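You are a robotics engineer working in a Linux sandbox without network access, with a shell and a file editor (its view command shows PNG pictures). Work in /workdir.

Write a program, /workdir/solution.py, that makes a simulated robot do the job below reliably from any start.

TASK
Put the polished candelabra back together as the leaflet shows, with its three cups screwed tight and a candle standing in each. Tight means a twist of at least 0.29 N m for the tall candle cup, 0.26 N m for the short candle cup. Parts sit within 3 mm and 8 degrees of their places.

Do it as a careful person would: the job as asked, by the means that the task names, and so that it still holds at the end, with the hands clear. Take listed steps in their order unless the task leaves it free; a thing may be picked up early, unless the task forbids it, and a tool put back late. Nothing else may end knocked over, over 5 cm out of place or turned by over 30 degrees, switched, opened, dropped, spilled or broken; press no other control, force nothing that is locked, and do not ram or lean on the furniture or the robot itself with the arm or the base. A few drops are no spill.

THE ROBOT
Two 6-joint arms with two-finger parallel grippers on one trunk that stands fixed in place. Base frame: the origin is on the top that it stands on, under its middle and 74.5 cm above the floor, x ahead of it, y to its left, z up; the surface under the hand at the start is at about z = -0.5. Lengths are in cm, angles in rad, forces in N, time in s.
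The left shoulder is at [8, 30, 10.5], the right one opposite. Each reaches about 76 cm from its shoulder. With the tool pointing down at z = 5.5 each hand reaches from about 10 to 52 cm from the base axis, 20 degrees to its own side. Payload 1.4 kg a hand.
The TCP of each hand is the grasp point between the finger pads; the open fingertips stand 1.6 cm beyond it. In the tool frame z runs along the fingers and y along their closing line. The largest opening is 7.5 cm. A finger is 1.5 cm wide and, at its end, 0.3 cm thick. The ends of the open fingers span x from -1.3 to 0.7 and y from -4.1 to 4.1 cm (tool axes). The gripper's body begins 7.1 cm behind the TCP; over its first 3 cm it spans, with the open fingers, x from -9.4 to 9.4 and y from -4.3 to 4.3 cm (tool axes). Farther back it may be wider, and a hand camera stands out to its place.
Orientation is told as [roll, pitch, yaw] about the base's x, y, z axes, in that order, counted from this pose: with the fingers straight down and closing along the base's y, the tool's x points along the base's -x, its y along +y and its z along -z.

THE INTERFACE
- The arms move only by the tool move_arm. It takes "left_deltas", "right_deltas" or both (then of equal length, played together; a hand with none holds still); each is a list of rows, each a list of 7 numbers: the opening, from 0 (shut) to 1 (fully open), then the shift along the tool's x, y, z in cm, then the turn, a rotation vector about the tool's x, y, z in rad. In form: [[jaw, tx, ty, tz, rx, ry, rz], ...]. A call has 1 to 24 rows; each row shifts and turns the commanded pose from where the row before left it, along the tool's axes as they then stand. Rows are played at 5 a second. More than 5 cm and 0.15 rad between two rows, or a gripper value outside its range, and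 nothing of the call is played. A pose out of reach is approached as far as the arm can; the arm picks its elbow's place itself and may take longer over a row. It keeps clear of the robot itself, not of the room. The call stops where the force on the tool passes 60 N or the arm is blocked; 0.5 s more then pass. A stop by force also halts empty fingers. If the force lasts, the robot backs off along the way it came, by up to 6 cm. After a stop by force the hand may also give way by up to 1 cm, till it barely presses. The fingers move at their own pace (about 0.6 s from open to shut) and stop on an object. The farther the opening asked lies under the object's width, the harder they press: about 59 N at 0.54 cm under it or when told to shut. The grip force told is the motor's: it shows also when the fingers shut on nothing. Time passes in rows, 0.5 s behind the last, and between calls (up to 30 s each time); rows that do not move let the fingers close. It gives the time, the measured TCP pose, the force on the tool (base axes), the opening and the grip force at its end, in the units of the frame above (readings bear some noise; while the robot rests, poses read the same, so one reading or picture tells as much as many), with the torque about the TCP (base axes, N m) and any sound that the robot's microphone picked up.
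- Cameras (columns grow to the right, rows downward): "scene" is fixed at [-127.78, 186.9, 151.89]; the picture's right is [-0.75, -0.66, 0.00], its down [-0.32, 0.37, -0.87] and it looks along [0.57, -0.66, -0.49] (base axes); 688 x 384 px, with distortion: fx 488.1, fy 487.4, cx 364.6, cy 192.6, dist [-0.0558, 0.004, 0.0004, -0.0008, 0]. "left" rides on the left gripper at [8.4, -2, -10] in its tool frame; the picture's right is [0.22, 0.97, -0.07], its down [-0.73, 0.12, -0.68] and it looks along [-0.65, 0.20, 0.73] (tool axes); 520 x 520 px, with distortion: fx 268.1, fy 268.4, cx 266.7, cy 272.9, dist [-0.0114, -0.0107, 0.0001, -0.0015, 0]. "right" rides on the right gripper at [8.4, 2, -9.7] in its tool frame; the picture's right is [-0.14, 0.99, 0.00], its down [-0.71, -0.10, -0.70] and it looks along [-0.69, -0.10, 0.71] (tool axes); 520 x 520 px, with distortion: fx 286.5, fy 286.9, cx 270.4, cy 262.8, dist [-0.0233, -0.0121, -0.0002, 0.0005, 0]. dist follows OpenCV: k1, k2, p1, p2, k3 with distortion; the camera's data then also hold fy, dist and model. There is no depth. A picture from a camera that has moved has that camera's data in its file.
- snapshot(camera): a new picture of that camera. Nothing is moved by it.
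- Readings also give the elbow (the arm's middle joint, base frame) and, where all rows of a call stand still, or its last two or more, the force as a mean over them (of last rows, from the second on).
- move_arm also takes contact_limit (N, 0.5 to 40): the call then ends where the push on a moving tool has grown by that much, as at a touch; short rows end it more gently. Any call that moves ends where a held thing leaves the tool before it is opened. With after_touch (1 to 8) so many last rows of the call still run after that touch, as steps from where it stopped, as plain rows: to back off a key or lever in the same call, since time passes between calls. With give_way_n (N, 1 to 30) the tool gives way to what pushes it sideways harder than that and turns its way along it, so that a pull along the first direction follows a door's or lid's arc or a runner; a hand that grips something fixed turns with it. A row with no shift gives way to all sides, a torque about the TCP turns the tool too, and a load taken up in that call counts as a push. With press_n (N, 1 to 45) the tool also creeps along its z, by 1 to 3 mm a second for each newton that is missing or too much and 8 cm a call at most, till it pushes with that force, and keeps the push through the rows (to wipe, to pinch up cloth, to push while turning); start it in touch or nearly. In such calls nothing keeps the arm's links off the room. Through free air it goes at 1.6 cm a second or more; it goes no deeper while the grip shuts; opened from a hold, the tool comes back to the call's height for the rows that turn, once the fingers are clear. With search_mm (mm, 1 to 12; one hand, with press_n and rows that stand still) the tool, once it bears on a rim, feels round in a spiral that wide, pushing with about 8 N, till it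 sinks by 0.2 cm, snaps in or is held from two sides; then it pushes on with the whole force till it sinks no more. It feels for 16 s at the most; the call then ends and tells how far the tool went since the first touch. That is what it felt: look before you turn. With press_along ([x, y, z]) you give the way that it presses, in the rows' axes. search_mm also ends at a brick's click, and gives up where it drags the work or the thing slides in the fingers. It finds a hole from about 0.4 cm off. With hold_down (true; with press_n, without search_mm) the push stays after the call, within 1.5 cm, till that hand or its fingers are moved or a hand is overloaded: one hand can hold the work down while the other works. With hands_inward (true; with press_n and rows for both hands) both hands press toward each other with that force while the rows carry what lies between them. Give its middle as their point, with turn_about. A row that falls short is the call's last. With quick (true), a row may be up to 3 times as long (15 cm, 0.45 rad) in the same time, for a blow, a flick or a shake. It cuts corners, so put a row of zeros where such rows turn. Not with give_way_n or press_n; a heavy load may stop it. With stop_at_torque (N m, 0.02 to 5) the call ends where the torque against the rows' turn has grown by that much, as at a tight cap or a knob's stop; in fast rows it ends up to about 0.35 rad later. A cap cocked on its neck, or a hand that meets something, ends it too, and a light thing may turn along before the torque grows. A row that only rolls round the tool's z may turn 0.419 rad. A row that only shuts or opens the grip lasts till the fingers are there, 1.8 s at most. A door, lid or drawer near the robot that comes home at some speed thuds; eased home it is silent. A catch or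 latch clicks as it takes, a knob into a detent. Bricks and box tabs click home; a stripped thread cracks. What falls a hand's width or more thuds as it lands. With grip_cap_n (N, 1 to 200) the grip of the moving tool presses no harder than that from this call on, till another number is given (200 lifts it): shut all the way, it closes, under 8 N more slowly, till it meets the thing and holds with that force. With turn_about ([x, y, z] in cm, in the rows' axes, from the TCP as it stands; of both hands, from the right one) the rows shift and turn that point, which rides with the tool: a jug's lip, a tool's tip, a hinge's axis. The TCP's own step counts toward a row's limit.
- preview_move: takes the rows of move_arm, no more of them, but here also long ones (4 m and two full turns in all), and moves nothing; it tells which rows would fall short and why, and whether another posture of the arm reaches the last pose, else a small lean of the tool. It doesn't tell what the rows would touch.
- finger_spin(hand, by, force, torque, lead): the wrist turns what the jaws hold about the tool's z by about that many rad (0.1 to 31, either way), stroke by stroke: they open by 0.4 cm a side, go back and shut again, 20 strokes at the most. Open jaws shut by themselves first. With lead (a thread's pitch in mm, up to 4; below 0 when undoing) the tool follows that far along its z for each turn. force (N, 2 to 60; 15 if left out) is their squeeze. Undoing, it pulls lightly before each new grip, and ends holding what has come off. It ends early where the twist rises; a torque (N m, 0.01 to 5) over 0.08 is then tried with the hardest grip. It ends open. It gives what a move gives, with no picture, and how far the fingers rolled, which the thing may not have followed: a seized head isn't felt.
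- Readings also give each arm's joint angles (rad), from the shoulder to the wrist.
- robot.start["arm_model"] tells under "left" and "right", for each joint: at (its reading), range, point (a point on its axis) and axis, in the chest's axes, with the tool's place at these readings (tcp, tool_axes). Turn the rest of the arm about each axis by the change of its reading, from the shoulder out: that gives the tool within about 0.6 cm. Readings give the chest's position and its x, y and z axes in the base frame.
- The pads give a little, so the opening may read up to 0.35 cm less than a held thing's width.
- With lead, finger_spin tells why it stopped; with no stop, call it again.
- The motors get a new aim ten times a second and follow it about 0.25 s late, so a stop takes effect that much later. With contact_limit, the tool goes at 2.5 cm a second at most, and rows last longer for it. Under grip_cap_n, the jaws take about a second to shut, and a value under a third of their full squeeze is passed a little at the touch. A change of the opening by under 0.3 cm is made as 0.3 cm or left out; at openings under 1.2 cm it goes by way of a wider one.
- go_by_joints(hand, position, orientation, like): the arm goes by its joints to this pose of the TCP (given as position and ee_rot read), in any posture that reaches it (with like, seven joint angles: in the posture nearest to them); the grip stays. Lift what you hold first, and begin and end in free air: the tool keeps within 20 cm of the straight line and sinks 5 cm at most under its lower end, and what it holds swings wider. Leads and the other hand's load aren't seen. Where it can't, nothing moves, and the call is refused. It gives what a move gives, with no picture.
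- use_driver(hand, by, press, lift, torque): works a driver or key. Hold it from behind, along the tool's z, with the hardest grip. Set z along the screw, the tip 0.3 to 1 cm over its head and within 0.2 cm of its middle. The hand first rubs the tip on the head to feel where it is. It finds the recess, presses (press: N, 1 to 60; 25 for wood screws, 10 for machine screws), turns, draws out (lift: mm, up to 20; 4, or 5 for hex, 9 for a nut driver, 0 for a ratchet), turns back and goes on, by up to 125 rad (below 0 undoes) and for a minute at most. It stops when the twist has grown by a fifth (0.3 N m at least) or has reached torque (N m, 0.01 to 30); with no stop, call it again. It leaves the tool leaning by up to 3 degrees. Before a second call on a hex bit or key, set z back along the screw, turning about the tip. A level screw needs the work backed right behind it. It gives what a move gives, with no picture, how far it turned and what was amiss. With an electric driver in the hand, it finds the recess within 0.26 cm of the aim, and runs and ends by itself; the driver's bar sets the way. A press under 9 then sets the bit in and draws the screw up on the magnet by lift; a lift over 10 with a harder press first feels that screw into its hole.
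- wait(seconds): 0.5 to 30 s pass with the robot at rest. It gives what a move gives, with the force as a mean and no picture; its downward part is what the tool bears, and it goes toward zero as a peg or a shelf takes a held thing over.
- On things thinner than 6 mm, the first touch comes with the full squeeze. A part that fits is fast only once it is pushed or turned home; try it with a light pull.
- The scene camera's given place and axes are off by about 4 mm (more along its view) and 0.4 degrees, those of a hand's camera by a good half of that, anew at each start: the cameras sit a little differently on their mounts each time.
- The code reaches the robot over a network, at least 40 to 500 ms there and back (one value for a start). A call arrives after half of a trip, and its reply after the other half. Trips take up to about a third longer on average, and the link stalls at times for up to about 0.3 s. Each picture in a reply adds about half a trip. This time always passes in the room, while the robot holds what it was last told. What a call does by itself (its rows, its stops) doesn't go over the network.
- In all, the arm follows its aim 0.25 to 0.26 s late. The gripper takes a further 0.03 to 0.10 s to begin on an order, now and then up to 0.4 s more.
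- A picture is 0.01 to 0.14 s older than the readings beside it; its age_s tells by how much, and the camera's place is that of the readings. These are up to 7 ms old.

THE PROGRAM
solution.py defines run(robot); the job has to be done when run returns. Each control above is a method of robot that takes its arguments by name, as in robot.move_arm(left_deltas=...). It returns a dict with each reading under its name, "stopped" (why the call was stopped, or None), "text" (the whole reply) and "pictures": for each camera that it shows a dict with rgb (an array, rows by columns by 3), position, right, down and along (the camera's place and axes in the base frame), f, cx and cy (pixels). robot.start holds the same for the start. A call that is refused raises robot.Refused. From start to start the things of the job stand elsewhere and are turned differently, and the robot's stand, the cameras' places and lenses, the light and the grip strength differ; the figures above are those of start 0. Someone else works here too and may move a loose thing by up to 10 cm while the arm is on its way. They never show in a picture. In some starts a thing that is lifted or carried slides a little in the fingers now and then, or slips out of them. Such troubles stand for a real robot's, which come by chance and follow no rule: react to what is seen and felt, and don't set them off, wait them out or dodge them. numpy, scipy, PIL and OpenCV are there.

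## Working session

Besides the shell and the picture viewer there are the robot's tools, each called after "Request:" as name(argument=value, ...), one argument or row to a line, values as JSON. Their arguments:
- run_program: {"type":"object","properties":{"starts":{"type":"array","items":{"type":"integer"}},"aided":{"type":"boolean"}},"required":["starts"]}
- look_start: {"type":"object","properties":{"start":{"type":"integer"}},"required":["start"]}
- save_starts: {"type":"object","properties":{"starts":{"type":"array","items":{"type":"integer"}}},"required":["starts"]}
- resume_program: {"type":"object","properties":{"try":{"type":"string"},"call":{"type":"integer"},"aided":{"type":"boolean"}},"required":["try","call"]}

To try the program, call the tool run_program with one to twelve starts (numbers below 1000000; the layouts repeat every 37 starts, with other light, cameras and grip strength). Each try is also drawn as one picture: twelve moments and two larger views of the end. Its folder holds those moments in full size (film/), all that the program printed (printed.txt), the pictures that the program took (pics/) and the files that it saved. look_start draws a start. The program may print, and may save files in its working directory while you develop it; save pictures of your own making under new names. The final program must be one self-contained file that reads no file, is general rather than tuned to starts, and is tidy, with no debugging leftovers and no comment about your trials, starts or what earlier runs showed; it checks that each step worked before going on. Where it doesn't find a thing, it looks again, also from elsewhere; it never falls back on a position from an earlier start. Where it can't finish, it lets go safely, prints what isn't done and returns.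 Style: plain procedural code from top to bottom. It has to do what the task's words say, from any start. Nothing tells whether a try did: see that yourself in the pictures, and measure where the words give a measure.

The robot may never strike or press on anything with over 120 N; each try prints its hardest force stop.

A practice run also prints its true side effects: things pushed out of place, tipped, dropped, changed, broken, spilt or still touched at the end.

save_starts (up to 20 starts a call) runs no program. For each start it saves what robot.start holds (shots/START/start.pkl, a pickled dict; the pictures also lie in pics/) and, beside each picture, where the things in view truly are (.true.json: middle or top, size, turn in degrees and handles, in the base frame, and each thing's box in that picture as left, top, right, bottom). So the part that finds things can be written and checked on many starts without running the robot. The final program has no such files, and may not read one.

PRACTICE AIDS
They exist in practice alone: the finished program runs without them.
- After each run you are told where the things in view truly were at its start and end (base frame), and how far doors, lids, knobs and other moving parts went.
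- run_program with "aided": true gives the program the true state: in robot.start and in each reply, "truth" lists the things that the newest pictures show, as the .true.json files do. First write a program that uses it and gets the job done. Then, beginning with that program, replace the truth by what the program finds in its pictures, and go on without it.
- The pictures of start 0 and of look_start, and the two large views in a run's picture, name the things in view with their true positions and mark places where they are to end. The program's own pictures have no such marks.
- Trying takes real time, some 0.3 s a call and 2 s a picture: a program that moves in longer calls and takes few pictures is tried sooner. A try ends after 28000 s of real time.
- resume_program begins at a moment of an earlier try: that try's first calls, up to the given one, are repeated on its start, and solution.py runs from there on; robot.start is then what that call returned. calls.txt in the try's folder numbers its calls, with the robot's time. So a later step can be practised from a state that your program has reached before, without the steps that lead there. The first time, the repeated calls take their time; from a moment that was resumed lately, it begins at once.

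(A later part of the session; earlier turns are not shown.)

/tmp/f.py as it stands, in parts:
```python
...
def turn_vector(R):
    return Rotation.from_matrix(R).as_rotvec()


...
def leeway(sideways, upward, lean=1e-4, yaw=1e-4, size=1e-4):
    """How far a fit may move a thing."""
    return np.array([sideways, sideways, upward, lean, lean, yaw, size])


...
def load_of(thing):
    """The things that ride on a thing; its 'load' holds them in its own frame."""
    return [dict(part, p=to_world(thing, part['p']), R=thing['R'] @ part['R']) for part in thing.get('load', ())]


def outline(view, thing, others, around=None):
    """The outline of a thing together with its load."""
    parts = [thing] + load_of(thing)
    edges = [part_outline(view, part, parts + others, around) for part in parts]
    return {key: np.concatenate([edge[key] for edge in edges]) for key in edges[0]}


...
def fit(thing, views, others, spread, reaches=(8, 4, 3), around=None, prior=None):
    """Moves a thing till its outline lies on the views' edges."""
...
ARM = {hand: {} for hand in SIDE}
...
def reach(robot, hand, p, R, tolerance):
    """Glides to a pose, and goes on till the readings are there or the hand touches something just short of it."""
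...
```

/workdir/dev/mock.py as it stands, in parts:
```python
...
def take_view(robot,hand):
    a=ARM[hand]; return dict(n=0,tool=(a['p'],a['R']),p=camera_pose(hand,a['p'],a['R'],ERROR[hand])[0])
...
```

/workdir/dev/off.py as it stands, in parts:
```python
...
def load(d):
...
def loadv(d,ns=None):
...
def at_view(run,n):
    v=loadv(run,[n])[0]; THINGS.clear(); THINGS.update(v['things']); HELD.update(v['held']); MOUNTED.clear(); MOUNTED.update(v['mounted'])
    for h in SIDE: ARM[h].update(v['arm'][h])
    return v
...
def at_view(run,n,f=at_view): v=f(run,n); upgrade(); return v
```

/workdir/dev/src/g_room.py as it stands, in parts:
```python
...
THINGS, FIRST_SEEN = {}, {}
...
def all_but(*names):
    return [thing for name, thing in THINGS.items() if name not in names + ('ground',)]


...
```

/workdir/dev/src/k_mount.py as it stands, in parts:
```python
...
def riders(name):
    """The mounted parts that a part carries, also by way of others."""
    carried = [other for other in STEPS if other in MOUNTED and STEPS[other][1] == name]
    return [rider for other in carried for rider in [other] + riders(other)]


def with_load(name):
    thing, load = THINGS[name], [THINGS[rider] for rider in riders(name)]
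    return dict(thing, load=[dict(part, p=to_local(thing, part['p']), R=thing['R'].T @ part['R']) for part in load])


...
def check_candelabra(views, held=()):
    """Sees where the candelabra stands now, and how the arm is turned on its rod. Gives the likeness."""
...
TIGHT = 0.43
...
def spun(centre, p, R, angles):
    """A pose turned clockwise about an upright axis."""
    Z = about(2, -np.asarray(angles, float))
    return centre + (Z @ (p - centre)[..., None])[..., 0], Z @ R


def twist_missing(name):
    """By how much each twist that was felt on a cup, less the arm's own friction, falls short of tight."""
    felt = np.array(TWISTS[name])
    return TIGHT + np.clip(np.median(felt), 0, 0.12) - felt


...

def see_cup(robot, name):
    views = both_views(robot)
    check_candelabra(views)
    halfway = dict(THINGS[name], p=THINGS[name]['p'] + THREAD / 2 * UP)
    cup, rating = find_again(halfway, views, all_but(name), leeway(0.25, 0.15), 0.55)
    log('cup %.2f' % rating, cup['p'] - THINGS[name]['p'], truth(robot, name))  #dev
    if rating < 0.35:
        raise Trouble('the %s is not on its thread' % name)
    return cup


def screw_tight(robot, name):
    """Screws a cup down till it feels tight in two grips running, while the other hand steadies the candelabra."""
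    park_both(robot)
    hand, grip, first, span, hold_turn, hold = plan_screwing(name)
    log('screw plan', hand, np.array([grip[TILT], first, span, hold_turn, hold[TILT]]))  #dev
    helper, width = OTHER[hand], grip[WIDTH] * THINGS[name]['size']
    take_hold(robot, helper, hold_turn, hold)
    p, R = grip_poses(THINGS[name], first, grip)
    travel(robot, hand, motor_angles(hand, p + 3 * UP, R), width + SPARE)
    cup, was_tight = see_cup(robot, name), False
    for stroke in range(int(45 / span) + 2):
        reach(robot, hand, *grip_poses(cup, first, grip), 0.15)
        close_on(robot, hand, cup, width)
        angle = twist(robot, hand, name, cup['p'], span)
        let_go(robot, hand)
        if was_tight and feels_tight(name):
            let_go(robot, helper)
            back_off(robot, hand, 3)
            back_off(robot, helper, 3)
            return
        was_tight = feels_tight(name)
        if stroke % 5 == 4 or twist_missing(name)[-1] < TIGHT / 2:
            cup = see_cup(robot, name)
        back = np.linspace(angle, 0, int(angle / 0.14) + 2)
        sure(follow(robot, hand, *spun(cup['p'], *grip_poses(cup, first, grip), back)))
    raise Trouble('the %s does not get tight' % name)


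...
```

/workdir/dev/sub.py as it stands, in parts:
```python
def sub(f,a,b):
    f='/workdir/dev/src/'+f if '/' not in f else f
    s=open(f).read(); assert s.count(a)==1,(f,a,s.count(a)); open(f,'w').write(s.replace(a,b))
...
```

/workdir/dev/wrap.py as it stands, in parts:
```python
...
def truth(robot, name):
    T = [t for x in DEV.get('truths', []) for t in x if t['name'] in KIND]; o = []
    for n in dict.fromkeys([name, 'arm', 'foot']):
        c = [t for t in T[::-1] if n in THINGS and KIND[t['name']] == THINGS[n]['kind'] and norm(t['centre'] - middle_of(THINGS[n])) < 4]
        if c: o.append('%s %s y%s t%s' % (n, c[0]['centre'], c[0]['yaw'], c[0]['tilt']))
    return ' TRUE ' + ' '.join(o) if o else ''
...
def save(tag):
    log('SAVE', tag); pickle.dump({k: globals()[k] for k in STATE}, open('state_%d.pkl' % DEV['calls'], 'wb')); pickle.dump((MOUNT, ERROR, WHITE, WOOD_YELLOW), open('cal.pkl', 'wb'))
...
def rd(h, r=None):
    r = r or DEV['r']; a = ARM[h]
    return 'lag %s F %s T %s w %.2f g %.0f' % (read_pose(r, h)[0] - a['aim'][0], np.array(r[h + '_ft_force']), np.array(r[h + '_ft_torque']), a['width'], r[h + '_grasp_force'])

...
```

```bash
cd /workdir/dev; sed -n '/^def loadv/,/^def moves/p' off.py; cat > t11.py <<'E'
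exec(open('/workdir/dev/off.py').read())
w=lambda x:(x+90)%180-90
def skew(V):
    foot,arm=(fit(THINGS[n],V,all_but(n),leeway(0.1,0.05,yaw=0.05),(8,5,3,2)) for n in('foot','arm'))
    n=[sum(outline(v,t,all_but(t['kind']))['length'][outline(v,t,all_but(t['kind']))['points'][:,2]<t['p'][2]+1.45].sum() for v in V) for t in (foot,arm)]
    return np.degrees(turn_vector(arm['R']@foot['R'].T)[2]),n
for d in sorted(sum([glob.glob('/workdir/runs/%s*'%a) for a in sys.argv[1:]],[])):
    run=d.split('/')[-1]; ns=[]
    for f in sorted(glob.glob(d+'/v/*.pkl')):
        v=pickle.load(open(f,'rb'))
        if v['tag']=='tall cup' and 'tall cup' in v['mounted']: ns.append((v['n'],v['call'],v['hand']))
        if 'left pan' in v['mounted']: break
    o=[]
    for a,b in zip(ns,ns[1:]):
        if b[1]==a[1]+1:
            v=at_view(run,b[0]); V=loadv(run,[a[0],b[0]]); check_candelabra(V)
            g=lambda n:([t['yaw'] for x in V for t in x['truth'] or [] if t['name']==n]+[np.nan])[0]
            s,n=skew(V); o.append('%4.1f(%2.0f)'%(s,w(g('scrolled arm')-g('candelabra foot'))))
            if len(o)==1: first='[%d %d] L%4.1f R%4.1f'%(*n,skew(V[:1])[0],skew(V[1:])[0])
    print(run,first,*o,flush=True)
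E
export OMP_NUM_THREADS=1; (python3 t11.py 034 > /tmp/a1.txt 2>&1 &); python3 t11.py 036; sleep 3; cat /tmp/a1.txt
```

```text
def loadv(d,ns=None):
    d=d if '/' in d else '/workdir/runs/'+d
    for a,b in zip((MOUNT,ERROR,WHITE,WOOD_YELLOW),pickle.load(open(d+'/cal.pkl','rb'))): a.update(b)
    V=[]; ERROR.update({h:np.r_[ERROR[h],0,0,0][:24] for h in SIDE})
    for f in sorted(glob.glob(d+'/v/*.pkl')):
        if ns is not None and int(f[-7:-4]) not in ns: continue
        v=pickle.load(open(f,'rb')); v['rgb']=cv2.imdecode(v['rgb'],1); place_view(v,np.zeros(6))
        if v['tag']=='survey':
            v['hands']=[t for h in SIDE for t in hand_things(*true_pose(h,v['arm'][h]['q']),v['arm'][h]['width'])]
        mark_open(v,hand_things(*v['tool'],v['width'])); mark_colours(v); V.append(v)
    return V
def moves(d):
   foot [-0.09  0.04  0.  ] [-0.  -0.  -0.5] 0.63 yaw 0.5
   arm [-0.  0. -0.] [0. 0. 0.]
   foot [ 0.02 -0.01  0.01] [ 0.  -0.  -0.3] 0.73 yaw 0.1
   arm [-0.  0. -0.] [0.  0.  0.1]
   foot [-0.11  0.14 -0.01] [-0.  -0.  -0.5] 0.63 yaw -0.4
   arm [-0.  0. -0.] [0.  0.  0.1]
   foot [ 0.1  -0.12  0.  ] [ 0.  -0.   0.1] 0.69 yaw -0.3
   arm [-0.  0. -0.] [0.  0.  0.1]
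036_start167 [549 680] L 0.8 R-1.5 -0.3( 0)  0.6( 1)  0.2( 1)  0.7( 1)
   foot [0.06 0.13 0.05] [-0.   0.  -0.6] 0.60 yaw -1.3
   arm [ 0.  0. -0.] [ 0.  -0.  -0.6]
   foot [-0.02  0.05 -0.01] [ 0.   0.  -0.2] 0.62 yaw -1.5
   arm [ 0.  0. -0.] [ 0.  -0.  -0.7]
   foot [-0.16  0.05 -0.02] [-0.   0.  -0.9] 0.49 yaw -2.4
   arm [ 0.  0. -0.] [ 0.  -0.  -0.7]
   foot [ 0.13 -0.02 -0.  ] [ 0.  -0.   0.7] 0.63 yaw -1.6
   arm [-0.  0. -0.] [ 0.   0.  -0.8]
036_start172 [643 662] L-2.3 R-2.1 -3.0(-2) -1.9(-2) -1.8( 0) -3.2(-1)
   foot [ 0.09 -0.1   0.02] [ 0.   0.  -1.2] 0.58 yaw -1.0
   arm [ 0. -0. -0.] [-0.  -0.   0.2]
   foot [ 0.04 -0.12  0.02] [ 0.   0.  -0.4] 0.65 yaw -1.4
   arm [ 0. -0. -0.] [-0.  -0.   0.1]
   foot [0.11 0.15 0.01] [-0.   0.   0.1] 0.60 yaw -1.3
   arm [ 0. -0. -0.] [-0.   0.   0.1]
   foot [-0.01  0.11  0.02] [-0.   0.   0.1] 0.64 yaw -1.2
   arm [ 0. -0. -0.] [-0.  0.  0.]
   foot [ 0.07  0.02 -0.  ] [-0.   0.   0.4] 0.69 yaw -0.8
   arm [ 0. -0.  0.] [-0.  0.  0.]
036_start196 [604 806] L-0.6 R 0.1 -0.7( 0) -0.5( 0) -1.0(-1) -0.8(-1) -0.5(-1)
   foot [0.01 0.11 0.03] [-0.  -0.  -0.8] 0.68 yaw -0.4
   arm [ 0. -0. -0.] [-0.  -0.   0.1]
   foot [0.09 0.01 0.01] [-0.   0.  -0.7] 0.71 yaw -1.1
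   arm [ 0. -0. -0.] [-0.  -0.   0.1]
   foot [-0.01  0.23 -0.01] [0.  0.  0.1] 0.72 yaw -1.0
   arm [ 0. -0. -0.] [-0.  -0.   0.1]
   foot [ 0.03 -0.12 -0.02] [ 0.  -0.   0.4] 0.78 yaw -0.5
   arm [ 0. -0. -0.] [-0. -0. -0.]
036_start197 [732 995] L-0.6 R 0.3  0.1( 0)  0.9( 0)  0.2( 0) -0.4( 0)
   foot [-0.04  0.31 -0.01] [0.  0.  0.1] 0.66 yaw 0.3
   arm [-0.  0. -0.] [ 0.   0.  -0.2]
   foot [-0.02 -0.1  -0.02] [-0.  -0.   0.5] 0.73 yaw 0.7
   arm [-0.  0. -0.] [ 0.   0.  -0.2]
   foot [-0.23  0.07 -0.01] [-0. -0.  0.] 0.68 yaw 0.8
   arm [-0.  0. -0.] [ 0.   0.  -0.1]
   foot [0.16 0.32 0.01] [ 0.  -0.  -0.7] 0.67 yaw 0.1
   arm [-0.  0. -0.] [0.  0.  0.2]
   foot [-0.03 -0.01  0.03] [-0.  -0.  -0.4] 0.70 yaw -0.3
   arm [-0. -0. -0.] [0.  0.  0.5]
036_start198 [796 1013] L-1.0 R-0.1 -0.0( 1)  1.0( 1)  2.7( 2)  3.0( 2)  2.1( 2)
   foot [-0.15  0.14  0.02] [ 0.  -0.  -0.6] 0.62 yaw 0.5
   arm [ 0.  0. -0.] [ 0.  -0.  -0.2]
   foot [ 0.19 -0.21  0.02] [ 0.  -0.   0.4] 0.66 yaw 0.8
   arm [ 0.  0. -0.] [ 0. -0. -0.]
   foot [ 0.02  0.05 -0.01] [ 0.  -0.   0.2] 0.70 yaw 1.0
   arm [ 0.  0. -0.] [ 0. -0.  0.]
   foot [-0.14  0.12 -0.  ] [0.  0.  0.8] 0.66 yaw 1.8
   arm [ 0. -0. -0.] [-0.  -0.   0.1]
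   foot [ 0.02  0.05 -0.01] [ 0.  -0.  -0.3] 0.75 yaw 1.5
   arm [ 0. -0. -0.] [-0.  -0.   0.7]
036_start199 [762 594] L 1.3 R-2.0 -1.2( 0)  0.3( 0)  0.1( 1)  0.3( 2)  1.7( 1)
   foot [0.08 0.15 0.02] [-0.   0.  -0.4] 0.65 yaw -0.2
   arm [ 0. -0. -0.] [-0.  -0.  -0.3]
   foot [-0.06 -0.23  0.  ] [-0.  -0.  -0.2] 0.75 yaw -0.5
   arm [ 0. -0. -0.] [-0.  -0.  -0.3]
   foot [0.37 0.24 0.01] [-0.  -0.  -2.9] 0.76 yaw -3.4
   arm [-0. -0. -0.] [-0.   0.  -0.4]
   foot [0.37 0.18 0.02] [-0.  -0.  -3.2] 0.69 yaw -6.6
   arm [-0. -0. -0.] [-0.   0.  -0.3]
036_start200 [682 898] L-1.6 R-1.0 -0.7( 0) -0.3( 0) -0.2( 0)  0.1( 0)
   foot [-0.12 -0.17 -0.  ] [-0.   0.  -1.2] 0.63 yaw -0.6
   arm [ 0.  0. -0.] [ 0.  -0.   0.1]
   foot [0.06 0.05 0.  ] [-0.  -0.   0.6] 0.70 yaw 0.0
   arm [ 0.  0. -0.] [ 0.  -0.   0.1]
   foot [-0.15 -0.06 -0.02] [ 0.   0.  -3.4] 0.66 yaw -3.3
   arm [ 0.  0. -0.] [ 0.  -0.  -0.1]
   foot [-0.26  0.22 -0.02] [-0.  -0.   0.7] 0.56 yaw -2.6
   arm [ 0.  0. -0.] [ 0.  -0.  -0.8]
   foot [-0.03 -0.17  0.01] [ 0.  -0.  -0.1] 0.63 yaw -2.6
   arm [ 0.  0. -0.] [ 0.  -0.  -0.9]
036_start201 [329 704] L-0.1 R 0.1  0.1( 0)  0.7( 0) -1.4( 1)  1.2( 0)  0.9( 0)
   foot [-0.08 -0.26  0.01] [-0.   0.   0.4] 0.71 yaw 0.5
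   arm [-0. -0. -0.] [-0.   0.   0.1]
   foot [ 0.04 -0.02 -0.  ] [-0.   0.  -0.2] 0.71 yaw 0.3
   arm [-0. -0. -0.] [-0.   0.   0.1]
   foot [ 0.04  0.11 -0.02] [-0.  -0.  -0.2] 0.71 yaw 0.1
   arm [-0. -0. -0.] [-0.   0.   0.2]
   foot [0.04 0.17 0.  ] [-0.  -0.   0.4] 0.67 yaw 0.5
   arm [-0. -0. -0.] [-0.   0.   0.1]
036_start202 [734 708] L 1.0 R 0.8  1.0( 1)  0.9( 1)  0.9( 1)  0.6( 1)
   foot [ 0.18 -0.    0.03] [ 0.   0.  -1.6] 0.50 yaw -1.3
   arm [ 0.  0. -0.] [ 0.  -0.  -0.1]
   foot [-0.21 -0.3   0.03] [ 0.  -0.   1.9] 0.67 yaw 0.6
   arm [ 0.  0. -0.] [ 0.  -0.   0.1]
   foot [ 0.12  0.04 -0.  ] [ 0.   0.  -1.1] 0.69 yaw -0.5
   arm [ 0.  0. -0.] [ 0. -0.  0.]
   foot [0.34 0.34 0.04] [ 0.   0.  -1.2] 0.51 yaw -1.8
   arm [ 0.  0. -0.] [ 0.  -0.   0.1]
036_start203 [635 805] L 0.6 R-1.4 -1.6( 0)  1.3( 0) -0.7( 0) -1.5( 0)
   foot [0.11 0.02 0.  ] [ 0.  -0.  -0.8] 0.59 yaw -0.4
   arm [ 0. -0. -0.] [-0.  -0.  -0.4]
   foot [-0.05 -0.18  0.  ] [0.  0.  0.3] 0.69 yaw -0.1
   arm [ 0. -0. -0.] [-0.  -0.  -0.4]
   foot [0.23 0.3  0.03] [-0.  -0.  -0.7] 0.56 yaw -0.8
   arm [ 0. -0. -0.] [-0.  -0.  -0.3]
   foot [-0.03  0.01  0.02] [-0.  -0.   0.7] 0.62 yaw -0.1
   arm [ 0. -0. -0.] [-0.  -0.  -0.3]
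036_start204 [666 949] L-0.0 R-0.3 -0.3(-1) -0.5(-1) -0.6(-1) -0.7( 0)
   foot [ 0.1   0.28 -0.01] [ 0.  -0.   0.7] 0.60 yaw 0.8
   arm [ 0. -0. -0.] [-0.  -0.  -0.2]
   foot [-0.08 -0.25  0.01] [-0.  -0.  -0.2] 0.66 yaw 0.6
   arm [ 0. -0. -0.] [-0.  -0.  -0.1]
   foot [-0.06  0.25 -0.  ] [-0.  0.  0.] 0.67 yaw 0.7
   arm [ 0. -0. -0.] [-0.  -0.  -0.1]
   foot [-0.02  0.14  0.02] [-0.  -0.   0.1] 0.58 yaw 0.8
   arm [ 0. -0. -0.] [-0.  -0.  -0.1]
036_start205 [700 917] L-0.6 R 1.1  0.1( 1)  1.4( 1)  3.2( 3)  0.9( 3)
   foot [-0.02 -0.17  0.05] [-0.  -0.  -2.4] 0.64 yaw -2.3
   arm [ 0. -0.  0.] [-0.  -0.  -0.4]
   foot [ 0.05 -0.13  0.02] [-0.  -0.  -0.2] 0.66 yaw -2.5
   arm [ 0. -0.  0.] [-0.  -0.  -0.4]
   foot [0.2  0.22 0.01] [-0.  -0.   0.3] 0.64 yaw -2.3
   arm [ 0. -0.  0.] [-0.  -0.  -0.5]
   foot [ 0.05  0.07 -0.  ] [-0.  -0.  -0.1] 0.72 yaw -2.4
   arm [ 0. -0.  0.] [-0.  -0.  -0.7]
034_start118 [832 880] L-2.8 R-2.0 -2.6(-2) -2.5(-2) -1.0(-2) -2.0(-2)
   foot [-0.17  0.03  0.  ] [-0.  -0.  -0.9] 0.64 yaw -2.1
   arm [ 0.  0. -0.] [ 0.  -0.   0.4]
   foot [ 0.19 -0.05 -0.02] [ 0.  -0.   0.1] 0.67 yaw -1.9
   arm [-0.  0. -0.] [ 0.  -0.   0.4]
   foot [ 0.    0.06 -0.02] [-0.  -0.   0.6] 0.71 yaw -1.3
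   arm [ 0.  0. -0.] [ 0.  -0.   0.4]
   foot [0.05 0.05 0.  ] [ 0.  -0.   0.5] 0.72 yaw -0.8
   arm [-0.  0. -0.] [0.  0.  0.3]
034_start121 [809 622] L 0.4 R-2.1  0.6( 0) -0.8( 0) -0.0( 0) -0.8( 0)
   foot [ 0.05  0.18 -0.01] [ 0.  -0.  -0.6] 0.60 yaw 0.5
   arm [ 0.  0. -0.] [ 0.   0.  -0.1]
   foot [-0.03 -0.12  0.01] [0.  0.  0.5] 0.64 yaw 1.0
   arm [-0.  0. -0.] [ 0.   0.  -0.1]
   foot [0.07 0.26 0.  ] [-0.  0. -0.] 0.69 yaw 0.9
   arm [ 0.  0. -0.] [ 0.  0. -0.]
   foot [0.07 0.07 0.02] [-0.  -0.   0.3] 0.67 yaw 1.2
   arm [ 0.  0. -0.] [0. 0. 0.]
034_start124 [722 1051] L-1.6 R 0.3 -0.7( 0)  0.5( 1)  0.6( 1)  0.4( 1)
   foot [0.01 0.06 0.01] [-0.   0.  -0.4] 0.65 yaw -0.6
   arm [ 0.  0. -0.] [ 0.  -0.  -0.2]
   foot [ 0.03 -0.11  0.01] [-0.  -0.   0.4] 0.75 yaw -0.2
   arm [ 0.  0. -0.] [ 0.  -0.  -0.2]
   foot [0.06 0.15 0.  ] [-0.  -0.  -0.7] 0.67 yaw -0.9
   arm [ 0. -0. -0.] [-0.  -0.  -0.2]
   foot [0.01 0.13 0.02] [-0.   0.  -0.9] 0.59 yaw -1.8
   arm [ 0.  0. -0.] [ 0.  -0.  -0.3]
034_start148 [636 830] L 0.5 R-1.0 -0.4( 0) -0.3( 0) -0.3( 0) -0.9( 0)
   foot [ 0.07 -0.02  0.01] [-0.  -0.  -0.3] 0.61 yaw 0.2
   arm [ 0.  0. -0.] [ 0.  -0.  -0.2]
   foot [0.06 0.   0.  ] [-0.   0.  -0.2] 0.67 yaw 0.0
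   arm [ 0.  0. -0.] [ 0.  -0.  -0.2]
   foot [ 0.07  0.01 -0.01] [-0.   0.  -0.1] 0.64 yaw -0.1
   arm [ 0. -0. -0.] [-0.  -0.  -0.2]
   foot [-0.01  0.11  0.01] [-0.   0.  -0.6] 0.64 yaw -0.7
   arm [ 0.  0. -0.] [-0.  -0.  -0.3]
   foot [ 0.18 -0.05  0.01] [-0.   0.  -0.9] 0.67 yaw -1.7
   arm [ 0. -0.  0.] [-0.  -0.  -0.3]
034_start154 [663 960] L-0.4 R 0.1 -0.4( 0) -0.4( 1) -1.0( 0) -1.4( 0) -0.2( 0)
   foot [ 0.04  0.18 -0.  ] [ 0.  -0.  -0.3] 0.63 yaw -0.2
   arm [-0.  0.  0.] [ 0.  0. -0.]
   foot [-0.09 -0.23  0.01] [ 0.  -0.   0.7] 0.65 yaw 0.5
   arm [-0.  0.  0.] [0.  0.  0.1]
   foot [0.09 0.02 0.  ] [ 0.  -0.  -0.6] 0.71 yaw -0.1
   arm [-0.  0.  0.] [0.  0.  0.1]
   foot [0.24 0.26 0.01] [ 0.  -0.  -0.4] 0.63 yaw -0.5
   arm [-0.  0.  0.] [ 0.   0.  -0.1]
034_start160 [652 1027] L-0.0 R 0.3 -0.3( 0)  0.8( 0)  0.6( 0) -0.5( 0)
   foot [0.03 0.08 0.03] [-0.  0.  0.] 0.67 yaw 0.1
   arm [ 0.  0. -0.] [ 0.  -0.   0.1]
   foot [ 0.07 -0.14  0.  ] [-0.  0.  0.] 0.65 yaw 0.1
   arm [ 0. -0. -0.] [ 0.  -0.   0.1]
   foot [ 0.01 -0.03 -0.01] [-0.  -0.   0.3] 0.70 yaw 0.5
   arm [-0. -0. -0.] [-0.   0.   0.2]
   foot [-0.02  0.25  0.01] [-0.   0.  -0.5] 0.75 yaw 0.0
   arm [-0. -0. -0.] [-0.   0.   0.2]
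034_start163 [619 772] L 0.2 R-0.8  0.3( 1)  1.1( 1)  1.2( 0) -0.3( 0)
   foot [-0.05  0.19  0.  ] [-0.   0.  -0.6] 0.63 yaw 0.7
   arm [0. 0. 0.] [ 0.  -0.   0.6]
   foot [ 0.23 -0.33 -0.  ] [-0.  -0.   0.1] 0.65 yaw 0.8
   arm [ 0.  0. -0.] [ 0.  -0.   0.9]
   foot [-0.11  0.32 -0.  ] [-0.   0.   0.7] 0.73 yaw 1.5
   arm [ 0. -0. -0.] [-0.  -0.   0.9]
   foot [-0.37 -0.07 -0.  ] [ 0.  -0.  -0.9] 0.64 yaw 0.6
   arm [ 0.  0. -0.] [ 0.  -0.  -1.4]
034_start164 [422 641] L 3.2 R 0.5  0.2( 2)  0.8( 2)  2.4( 3)  3.2( 3)
   foot [-0.06  0.1  -0.  ] [-0.  -0.   0.7] 0.62 yaw 0.7
   arm [-0.  0. -0.] [ 0.   0.  -0.1]
   foot [-0.02 -0.04 -0.02] [-0.  -0.   0.1] 0.69 yaw 0.7
   arm [-0. -0. -0.] [-0.   0.  -0.1]
   foot [ 0.02  0.1  -0.01] [-0.   0.  -0.5] 0.69 yaw 0.2
   arm [-0. -0. -0.] [-0.  0.  0.]
   foot [-0.05  0.03 -0.01] [-0.  -0.   0.1] 0.69 yaw 0.3
   arm [-0. -0. -0.] [-0.  -0.   0.1]
   foot [0.07 0.06 0.02] [-0.  -0.   0.2] 0.69 yaw 0.5
   arm [-0. -0. -0.] [-0.  -0.   0.1]
034_start165 [613 778] L-0.7 R-0.1  0.2( 1)  0.0( 1)  0.8( 1)  0.2( 1)  0.9( 1)
   foot [ 0.1  -0.18  0.01] [-0.   0.  -0.5] 0.66 yaw 0.7
   arm [0. 0. 0.] [ 0.  -0.   0.7]
   foot [-0.07 -0.05  0.01] [0.  0.  0.3] 0.70 yaw 1.0
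   arm [0. 0. 0.] [ 0.  -0.   0.7]
   foot [ 0.11  0.15 -0.02] [ 0.   0.  -0.9] 0.73 yaw 0.2
   arm [0. 0. 0.] [ 0.  -0.   0.7]
   foot [0.09 0.02 0.01] [ 0.   0.  -0.2] 0.67 yaw -0.0
   arm [0. 0. 0.] [ 0.  -0.   0.8]
034_start166 [682 759] L 0.0 R 0.9  0.8( 1)  2.2( 1)  0.5( 1)  1.6( 1)
   foot [ 0.1   0.09 -0.01] [ 0.   0.  -0.7] 0.59 yaw 0.3
   arm [ 0.  0. -0.] [ 0. -0.  0.]
   foot [ 0.05 -0.12  0.01] [0.  0.  0.2] 0.63 yaw 0.6
   arm [ 0.  0. -0.] [ 0. -0.  0.]
   foot [ 0.1   0.25 -0.02] [ 0. -0. -1.] 0.62 yaw -0.4
   arm [ 0.  0. -0.] [ 0.  -0.   0.1]
   foot [0.11 0.14 0.03] [ 0.  -0.  -0.1] 0.63 yaw -0.6
   arm [ 0.  0. -0.] [ 0.  -0.   0.1]
034_start167 [675 1071] L-0.9 R-0.2  0.3( 0)  0.4( 0)  1.3( 0)  0.4( 1)
   foot [0.2  0.75 0.02] [ 0.  -0.  -1.2] 0.58 yaw -0.1
   arm [ 0.  0. -0.] [ 0. -0. -0.]
   foot [-0.11 -0.38 -0.02] [ 0.  -0.   0.4] 0.59 yaw 0.3
   arm [ 0.  0. -0.] [ 0. -0. -0.]
   foot [0.23 0.19 0.02] [-0.  -0.  -0.9] 0.55 yaw -0.6
   arm [ 0.  0. -0.] [ 0.  -0.  -0.1]
   foot [0.02 0.22 0.03] [0.  0.  1.1] 0.53 yaw 0.5
   arm [ 0.  0. -0.] [ 0.  -0.   0.3]
034_start168 [669 831] L-1.0 R 0.1 -0.5( 0)  2.8( 0) -0.7( 1)  1.2( 1)
```

```bash
cd /workdir/dev; cat > t11.py <<'E'
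exec(open('/workdir/dev/off.py').read())
log=lambda *a:0
w=lambda x:(x+90)%180-90
def skew(v,side,up,lean,reaches):
    both=fit(with_load('foot'),[v],all_but('foot',*riders('foot')),leeway(0.4,0.3,0.01,0.03),(10,6,3))
    parts=[dict(both,load=())]+load_of(both)
    foot,arm=(fit(t,[v],[o for o in parts if o is not t],leeway(side,up,lean,0.05),reaches) for t in parts if t['kind'] in('foot','arm'))
    return np.degrees(turn_vector(arm['R']@foot['R'].T)[2])
def skew2(v,side,up,lean,reaches):
    foot,arm=(fit(THINGS[n],[v],all_but(n),leeway(side,up,lean,0.05),reaches) for n in('foot','arm'))
    return np.degrees(turn_vector(arm['R']@foot['R'].T)[2])
VAR=[(skew,.03,.01,1e-4,(6,3,2,2)),(skew,.2,.1,1e-4,(6,3,2,2)),(skew,.2,.2,.005,(5,3,2)),(skew2,.4,.3,1e-4,(10,6,3,2)),(skew2,.4,.3,.005,(10,6,3,2,2))]
rows=[]
for d in sorted(sum([glob.glob('/workdir/runs/%s*'%a) for a in sys.argv[1:]],[])):
    run=d.split('/')[-1]; ns=[]
    for f in sorted(glob.glob(d+'/v/*.pkl')):
        v=pickle.load(open(f,'rb'))
        if v['tag']=='tall cup' and 'tall cup' in v['mounted']: ns.append((v['n'],v['call'],v['hand']))
        if 'left pan' in v['mounted']: break
    for k,a in enumerate(ns):
        v=at_view(run,a[0])
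        g=lambda n:([t['yaw'] for t in v['truth'] or [] if t['name']==n]+[np.nan])[0]
        rows.append([int(run[:3]+run[-3:]),k,v['hand']==ns[0][2],w(g('scrolled arm')-g('candelabra foot')),*[f(v,*x) for f,*x in VAR]])
np.save('/tmp/sk%s.npy'%sys.argv[1],np.array(rows,float))
E
export OMP_NUM_THREADS=1; python3 t11.py 034 & python3 t11.py 036; wait; python3 - <<'E'
import numpy as np
np.set_printoptions(precision=2,suppress=True,linewidth=200)
A=np.vstack([np.load('/tmp/sk034.npy'),np.load('/tmp/sk036.npy')]); A=A[np.isfinite(A[:,3])]; E=A[:,4:]-A[:,3:4]
for n,m in ('hover',A[:,1]==0),('at end',A[:,1]==1),('first helper',(A[:,1]//2==1)&(A[:,2]==1)),('first worker',(A[:,1]//2==1)&(A[:,2]==0)),('later helper',(A[:,1]>3)&(A[:,2]==1)),('later worker',(A[:,1]>3)&(A[:,2]==0)):
    print(n,m.sum(),'mean',E[m].mean(0),'sd',E[m].std(0),'max',abs(E[m]).max(0))
for k in 1,2:
  P=np.array([E[(A[:,0]==r)&(A[:,1]//2==k)].mean(0) for r in np.unique(A[:,0])]); print('pair',k,P.mean(0),P.std(0),abs(P).max(0))
E
```

```text
hover 24 mean [-0.26 -0.22 -0.27 -0.18 -0.18] sd [0.64 1.07 1.05 1.21 1.1 ] max [1.48 2.96 2.86 3.66 3.24]
at end 24 mean [-0.08 -0.17 -0.25 -0.3  -0.38] sd [0.65 0.66 0.7  0.81 0.79] max [1.84 1.82 1.81 2.13 2.06]
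first helper 24 mean [-0.03 -0.1  -0.15 -0.15 -0.26] sd [0.56 0.74 0.72 0.89 0.86] max [1.02 1.4  1.45 2.13 2.11]
first worker 24 mean [-0.81 -0.87 -0.99 -1.19 -1.37] sd [1.1  1.15 1.22 1.88 1.86] max [3.38 3.02 3.11 8.04 8.06]
later helper 78 mean [-0.23 -0.23 -0.3  -0.3  -0.34] sd [0.78 0.82 0.75 0.82 0.79] max [2.39 2.64 2.34 3.18 3.34]
later worker 78 mean [-0.1  -0.06 -0.04  0.06  0.07] sd [1.16 1.19 1.15 1.32 1.38] max [4.54 4.65 4.37 4.7  4.71]
pair 1 [-0.42 -0.49 -0.57 -0.67 -0.81] [0.71 0.77 0.8  1.01 1.01] [2.17 2.21 2.28 3.9  3.92]
pair 2 [-0.1  -0.09 -0.08 -0.09 -0.09] [0.66 0.71 0.64 0.69 0.67] [1.08 1.31 1.22 1.33 1.36]
```

```bash
cd /workdir/dev; cp -r src src_036; cat > /tmp/e.py <<'E'
import sys; sys.path.insert(0,'/workdir/dev')
from sub import *
K='k_mount.py'
sub(K,"def see_cup(robot, name):",'''def square_arm(robot, hand):
    """The scrolled arm has play on its rod. The hand that holds its end sets it square to the foot."""
    views = [take_view(robot, hand)]
    whole = fit(with_load('foot'), views, all_but('foot', *riders('foot')), leeway(0.4, 0.3, 0.01, 0.03), (10, 6, 3))
    parts, spread = [dict(whole, load=()), *load_of(whole)], leeway(0.03, 0.01, yaw=0.05)
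    foot, arm = (fit(part, views, [other for other in parts if other is not part], spread, (6, 3, 2, 2))
                 for part in parts if part['kind'] in ('foot', 'arm'))
    skew = np.clip(turn_vector(arm['R'] @ foot['R'].T)[2], -0.05, 0.05)
    log('SQUARE %.1f' % np.degrees(skew), truth(robot, 'arm'), rd(hand))  #dev
    if abs(skew) > 0.007:
        reach(robot, hand, *spun(THINGS['foot']['p'], ARM[hand]['p'], ARM[hand]['R'], 0.8 * skew), 0.04)


def see_cup(robot, name):''')
sub(K,'''    for stroke in range(int(45 / span) + 2):
''','''    for stroke in range(int(45 / span) + 2):
        if name == 'tall cup' and stroke % 2 and twist_missing(name).min() > TIGHT / 2:
            square_arm(robot, helper)
''')
E
python3 /tmp/e.py; python3 final.py /tmp/f.py; export OMP_NUM_THREADS=1; python3 mock.py 11 2>&1 | tail -2 | cut -c1-300; printf 'FRESH = True\n' > main0.py; ./mk.sh main0.py; python3 -c "
for s in [164,118,198,205,206,207,208,210,211,222,227,228]: print(s, s%37, end='; ')"
```

```text
2122 lines; 0 over 120
The right cup is tight at 0.00 N m.
11 | [34. 16.] | -101 | 28s | turn -20.8 deg rating -0.4 [0.95 0.6 ]
ok 0.5
164 16; 118 7; 198 13; 205 20; 206 21; 207 22; 208 23; 210 25; 211 26; 222 0; 227 5; 228 6; 
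```

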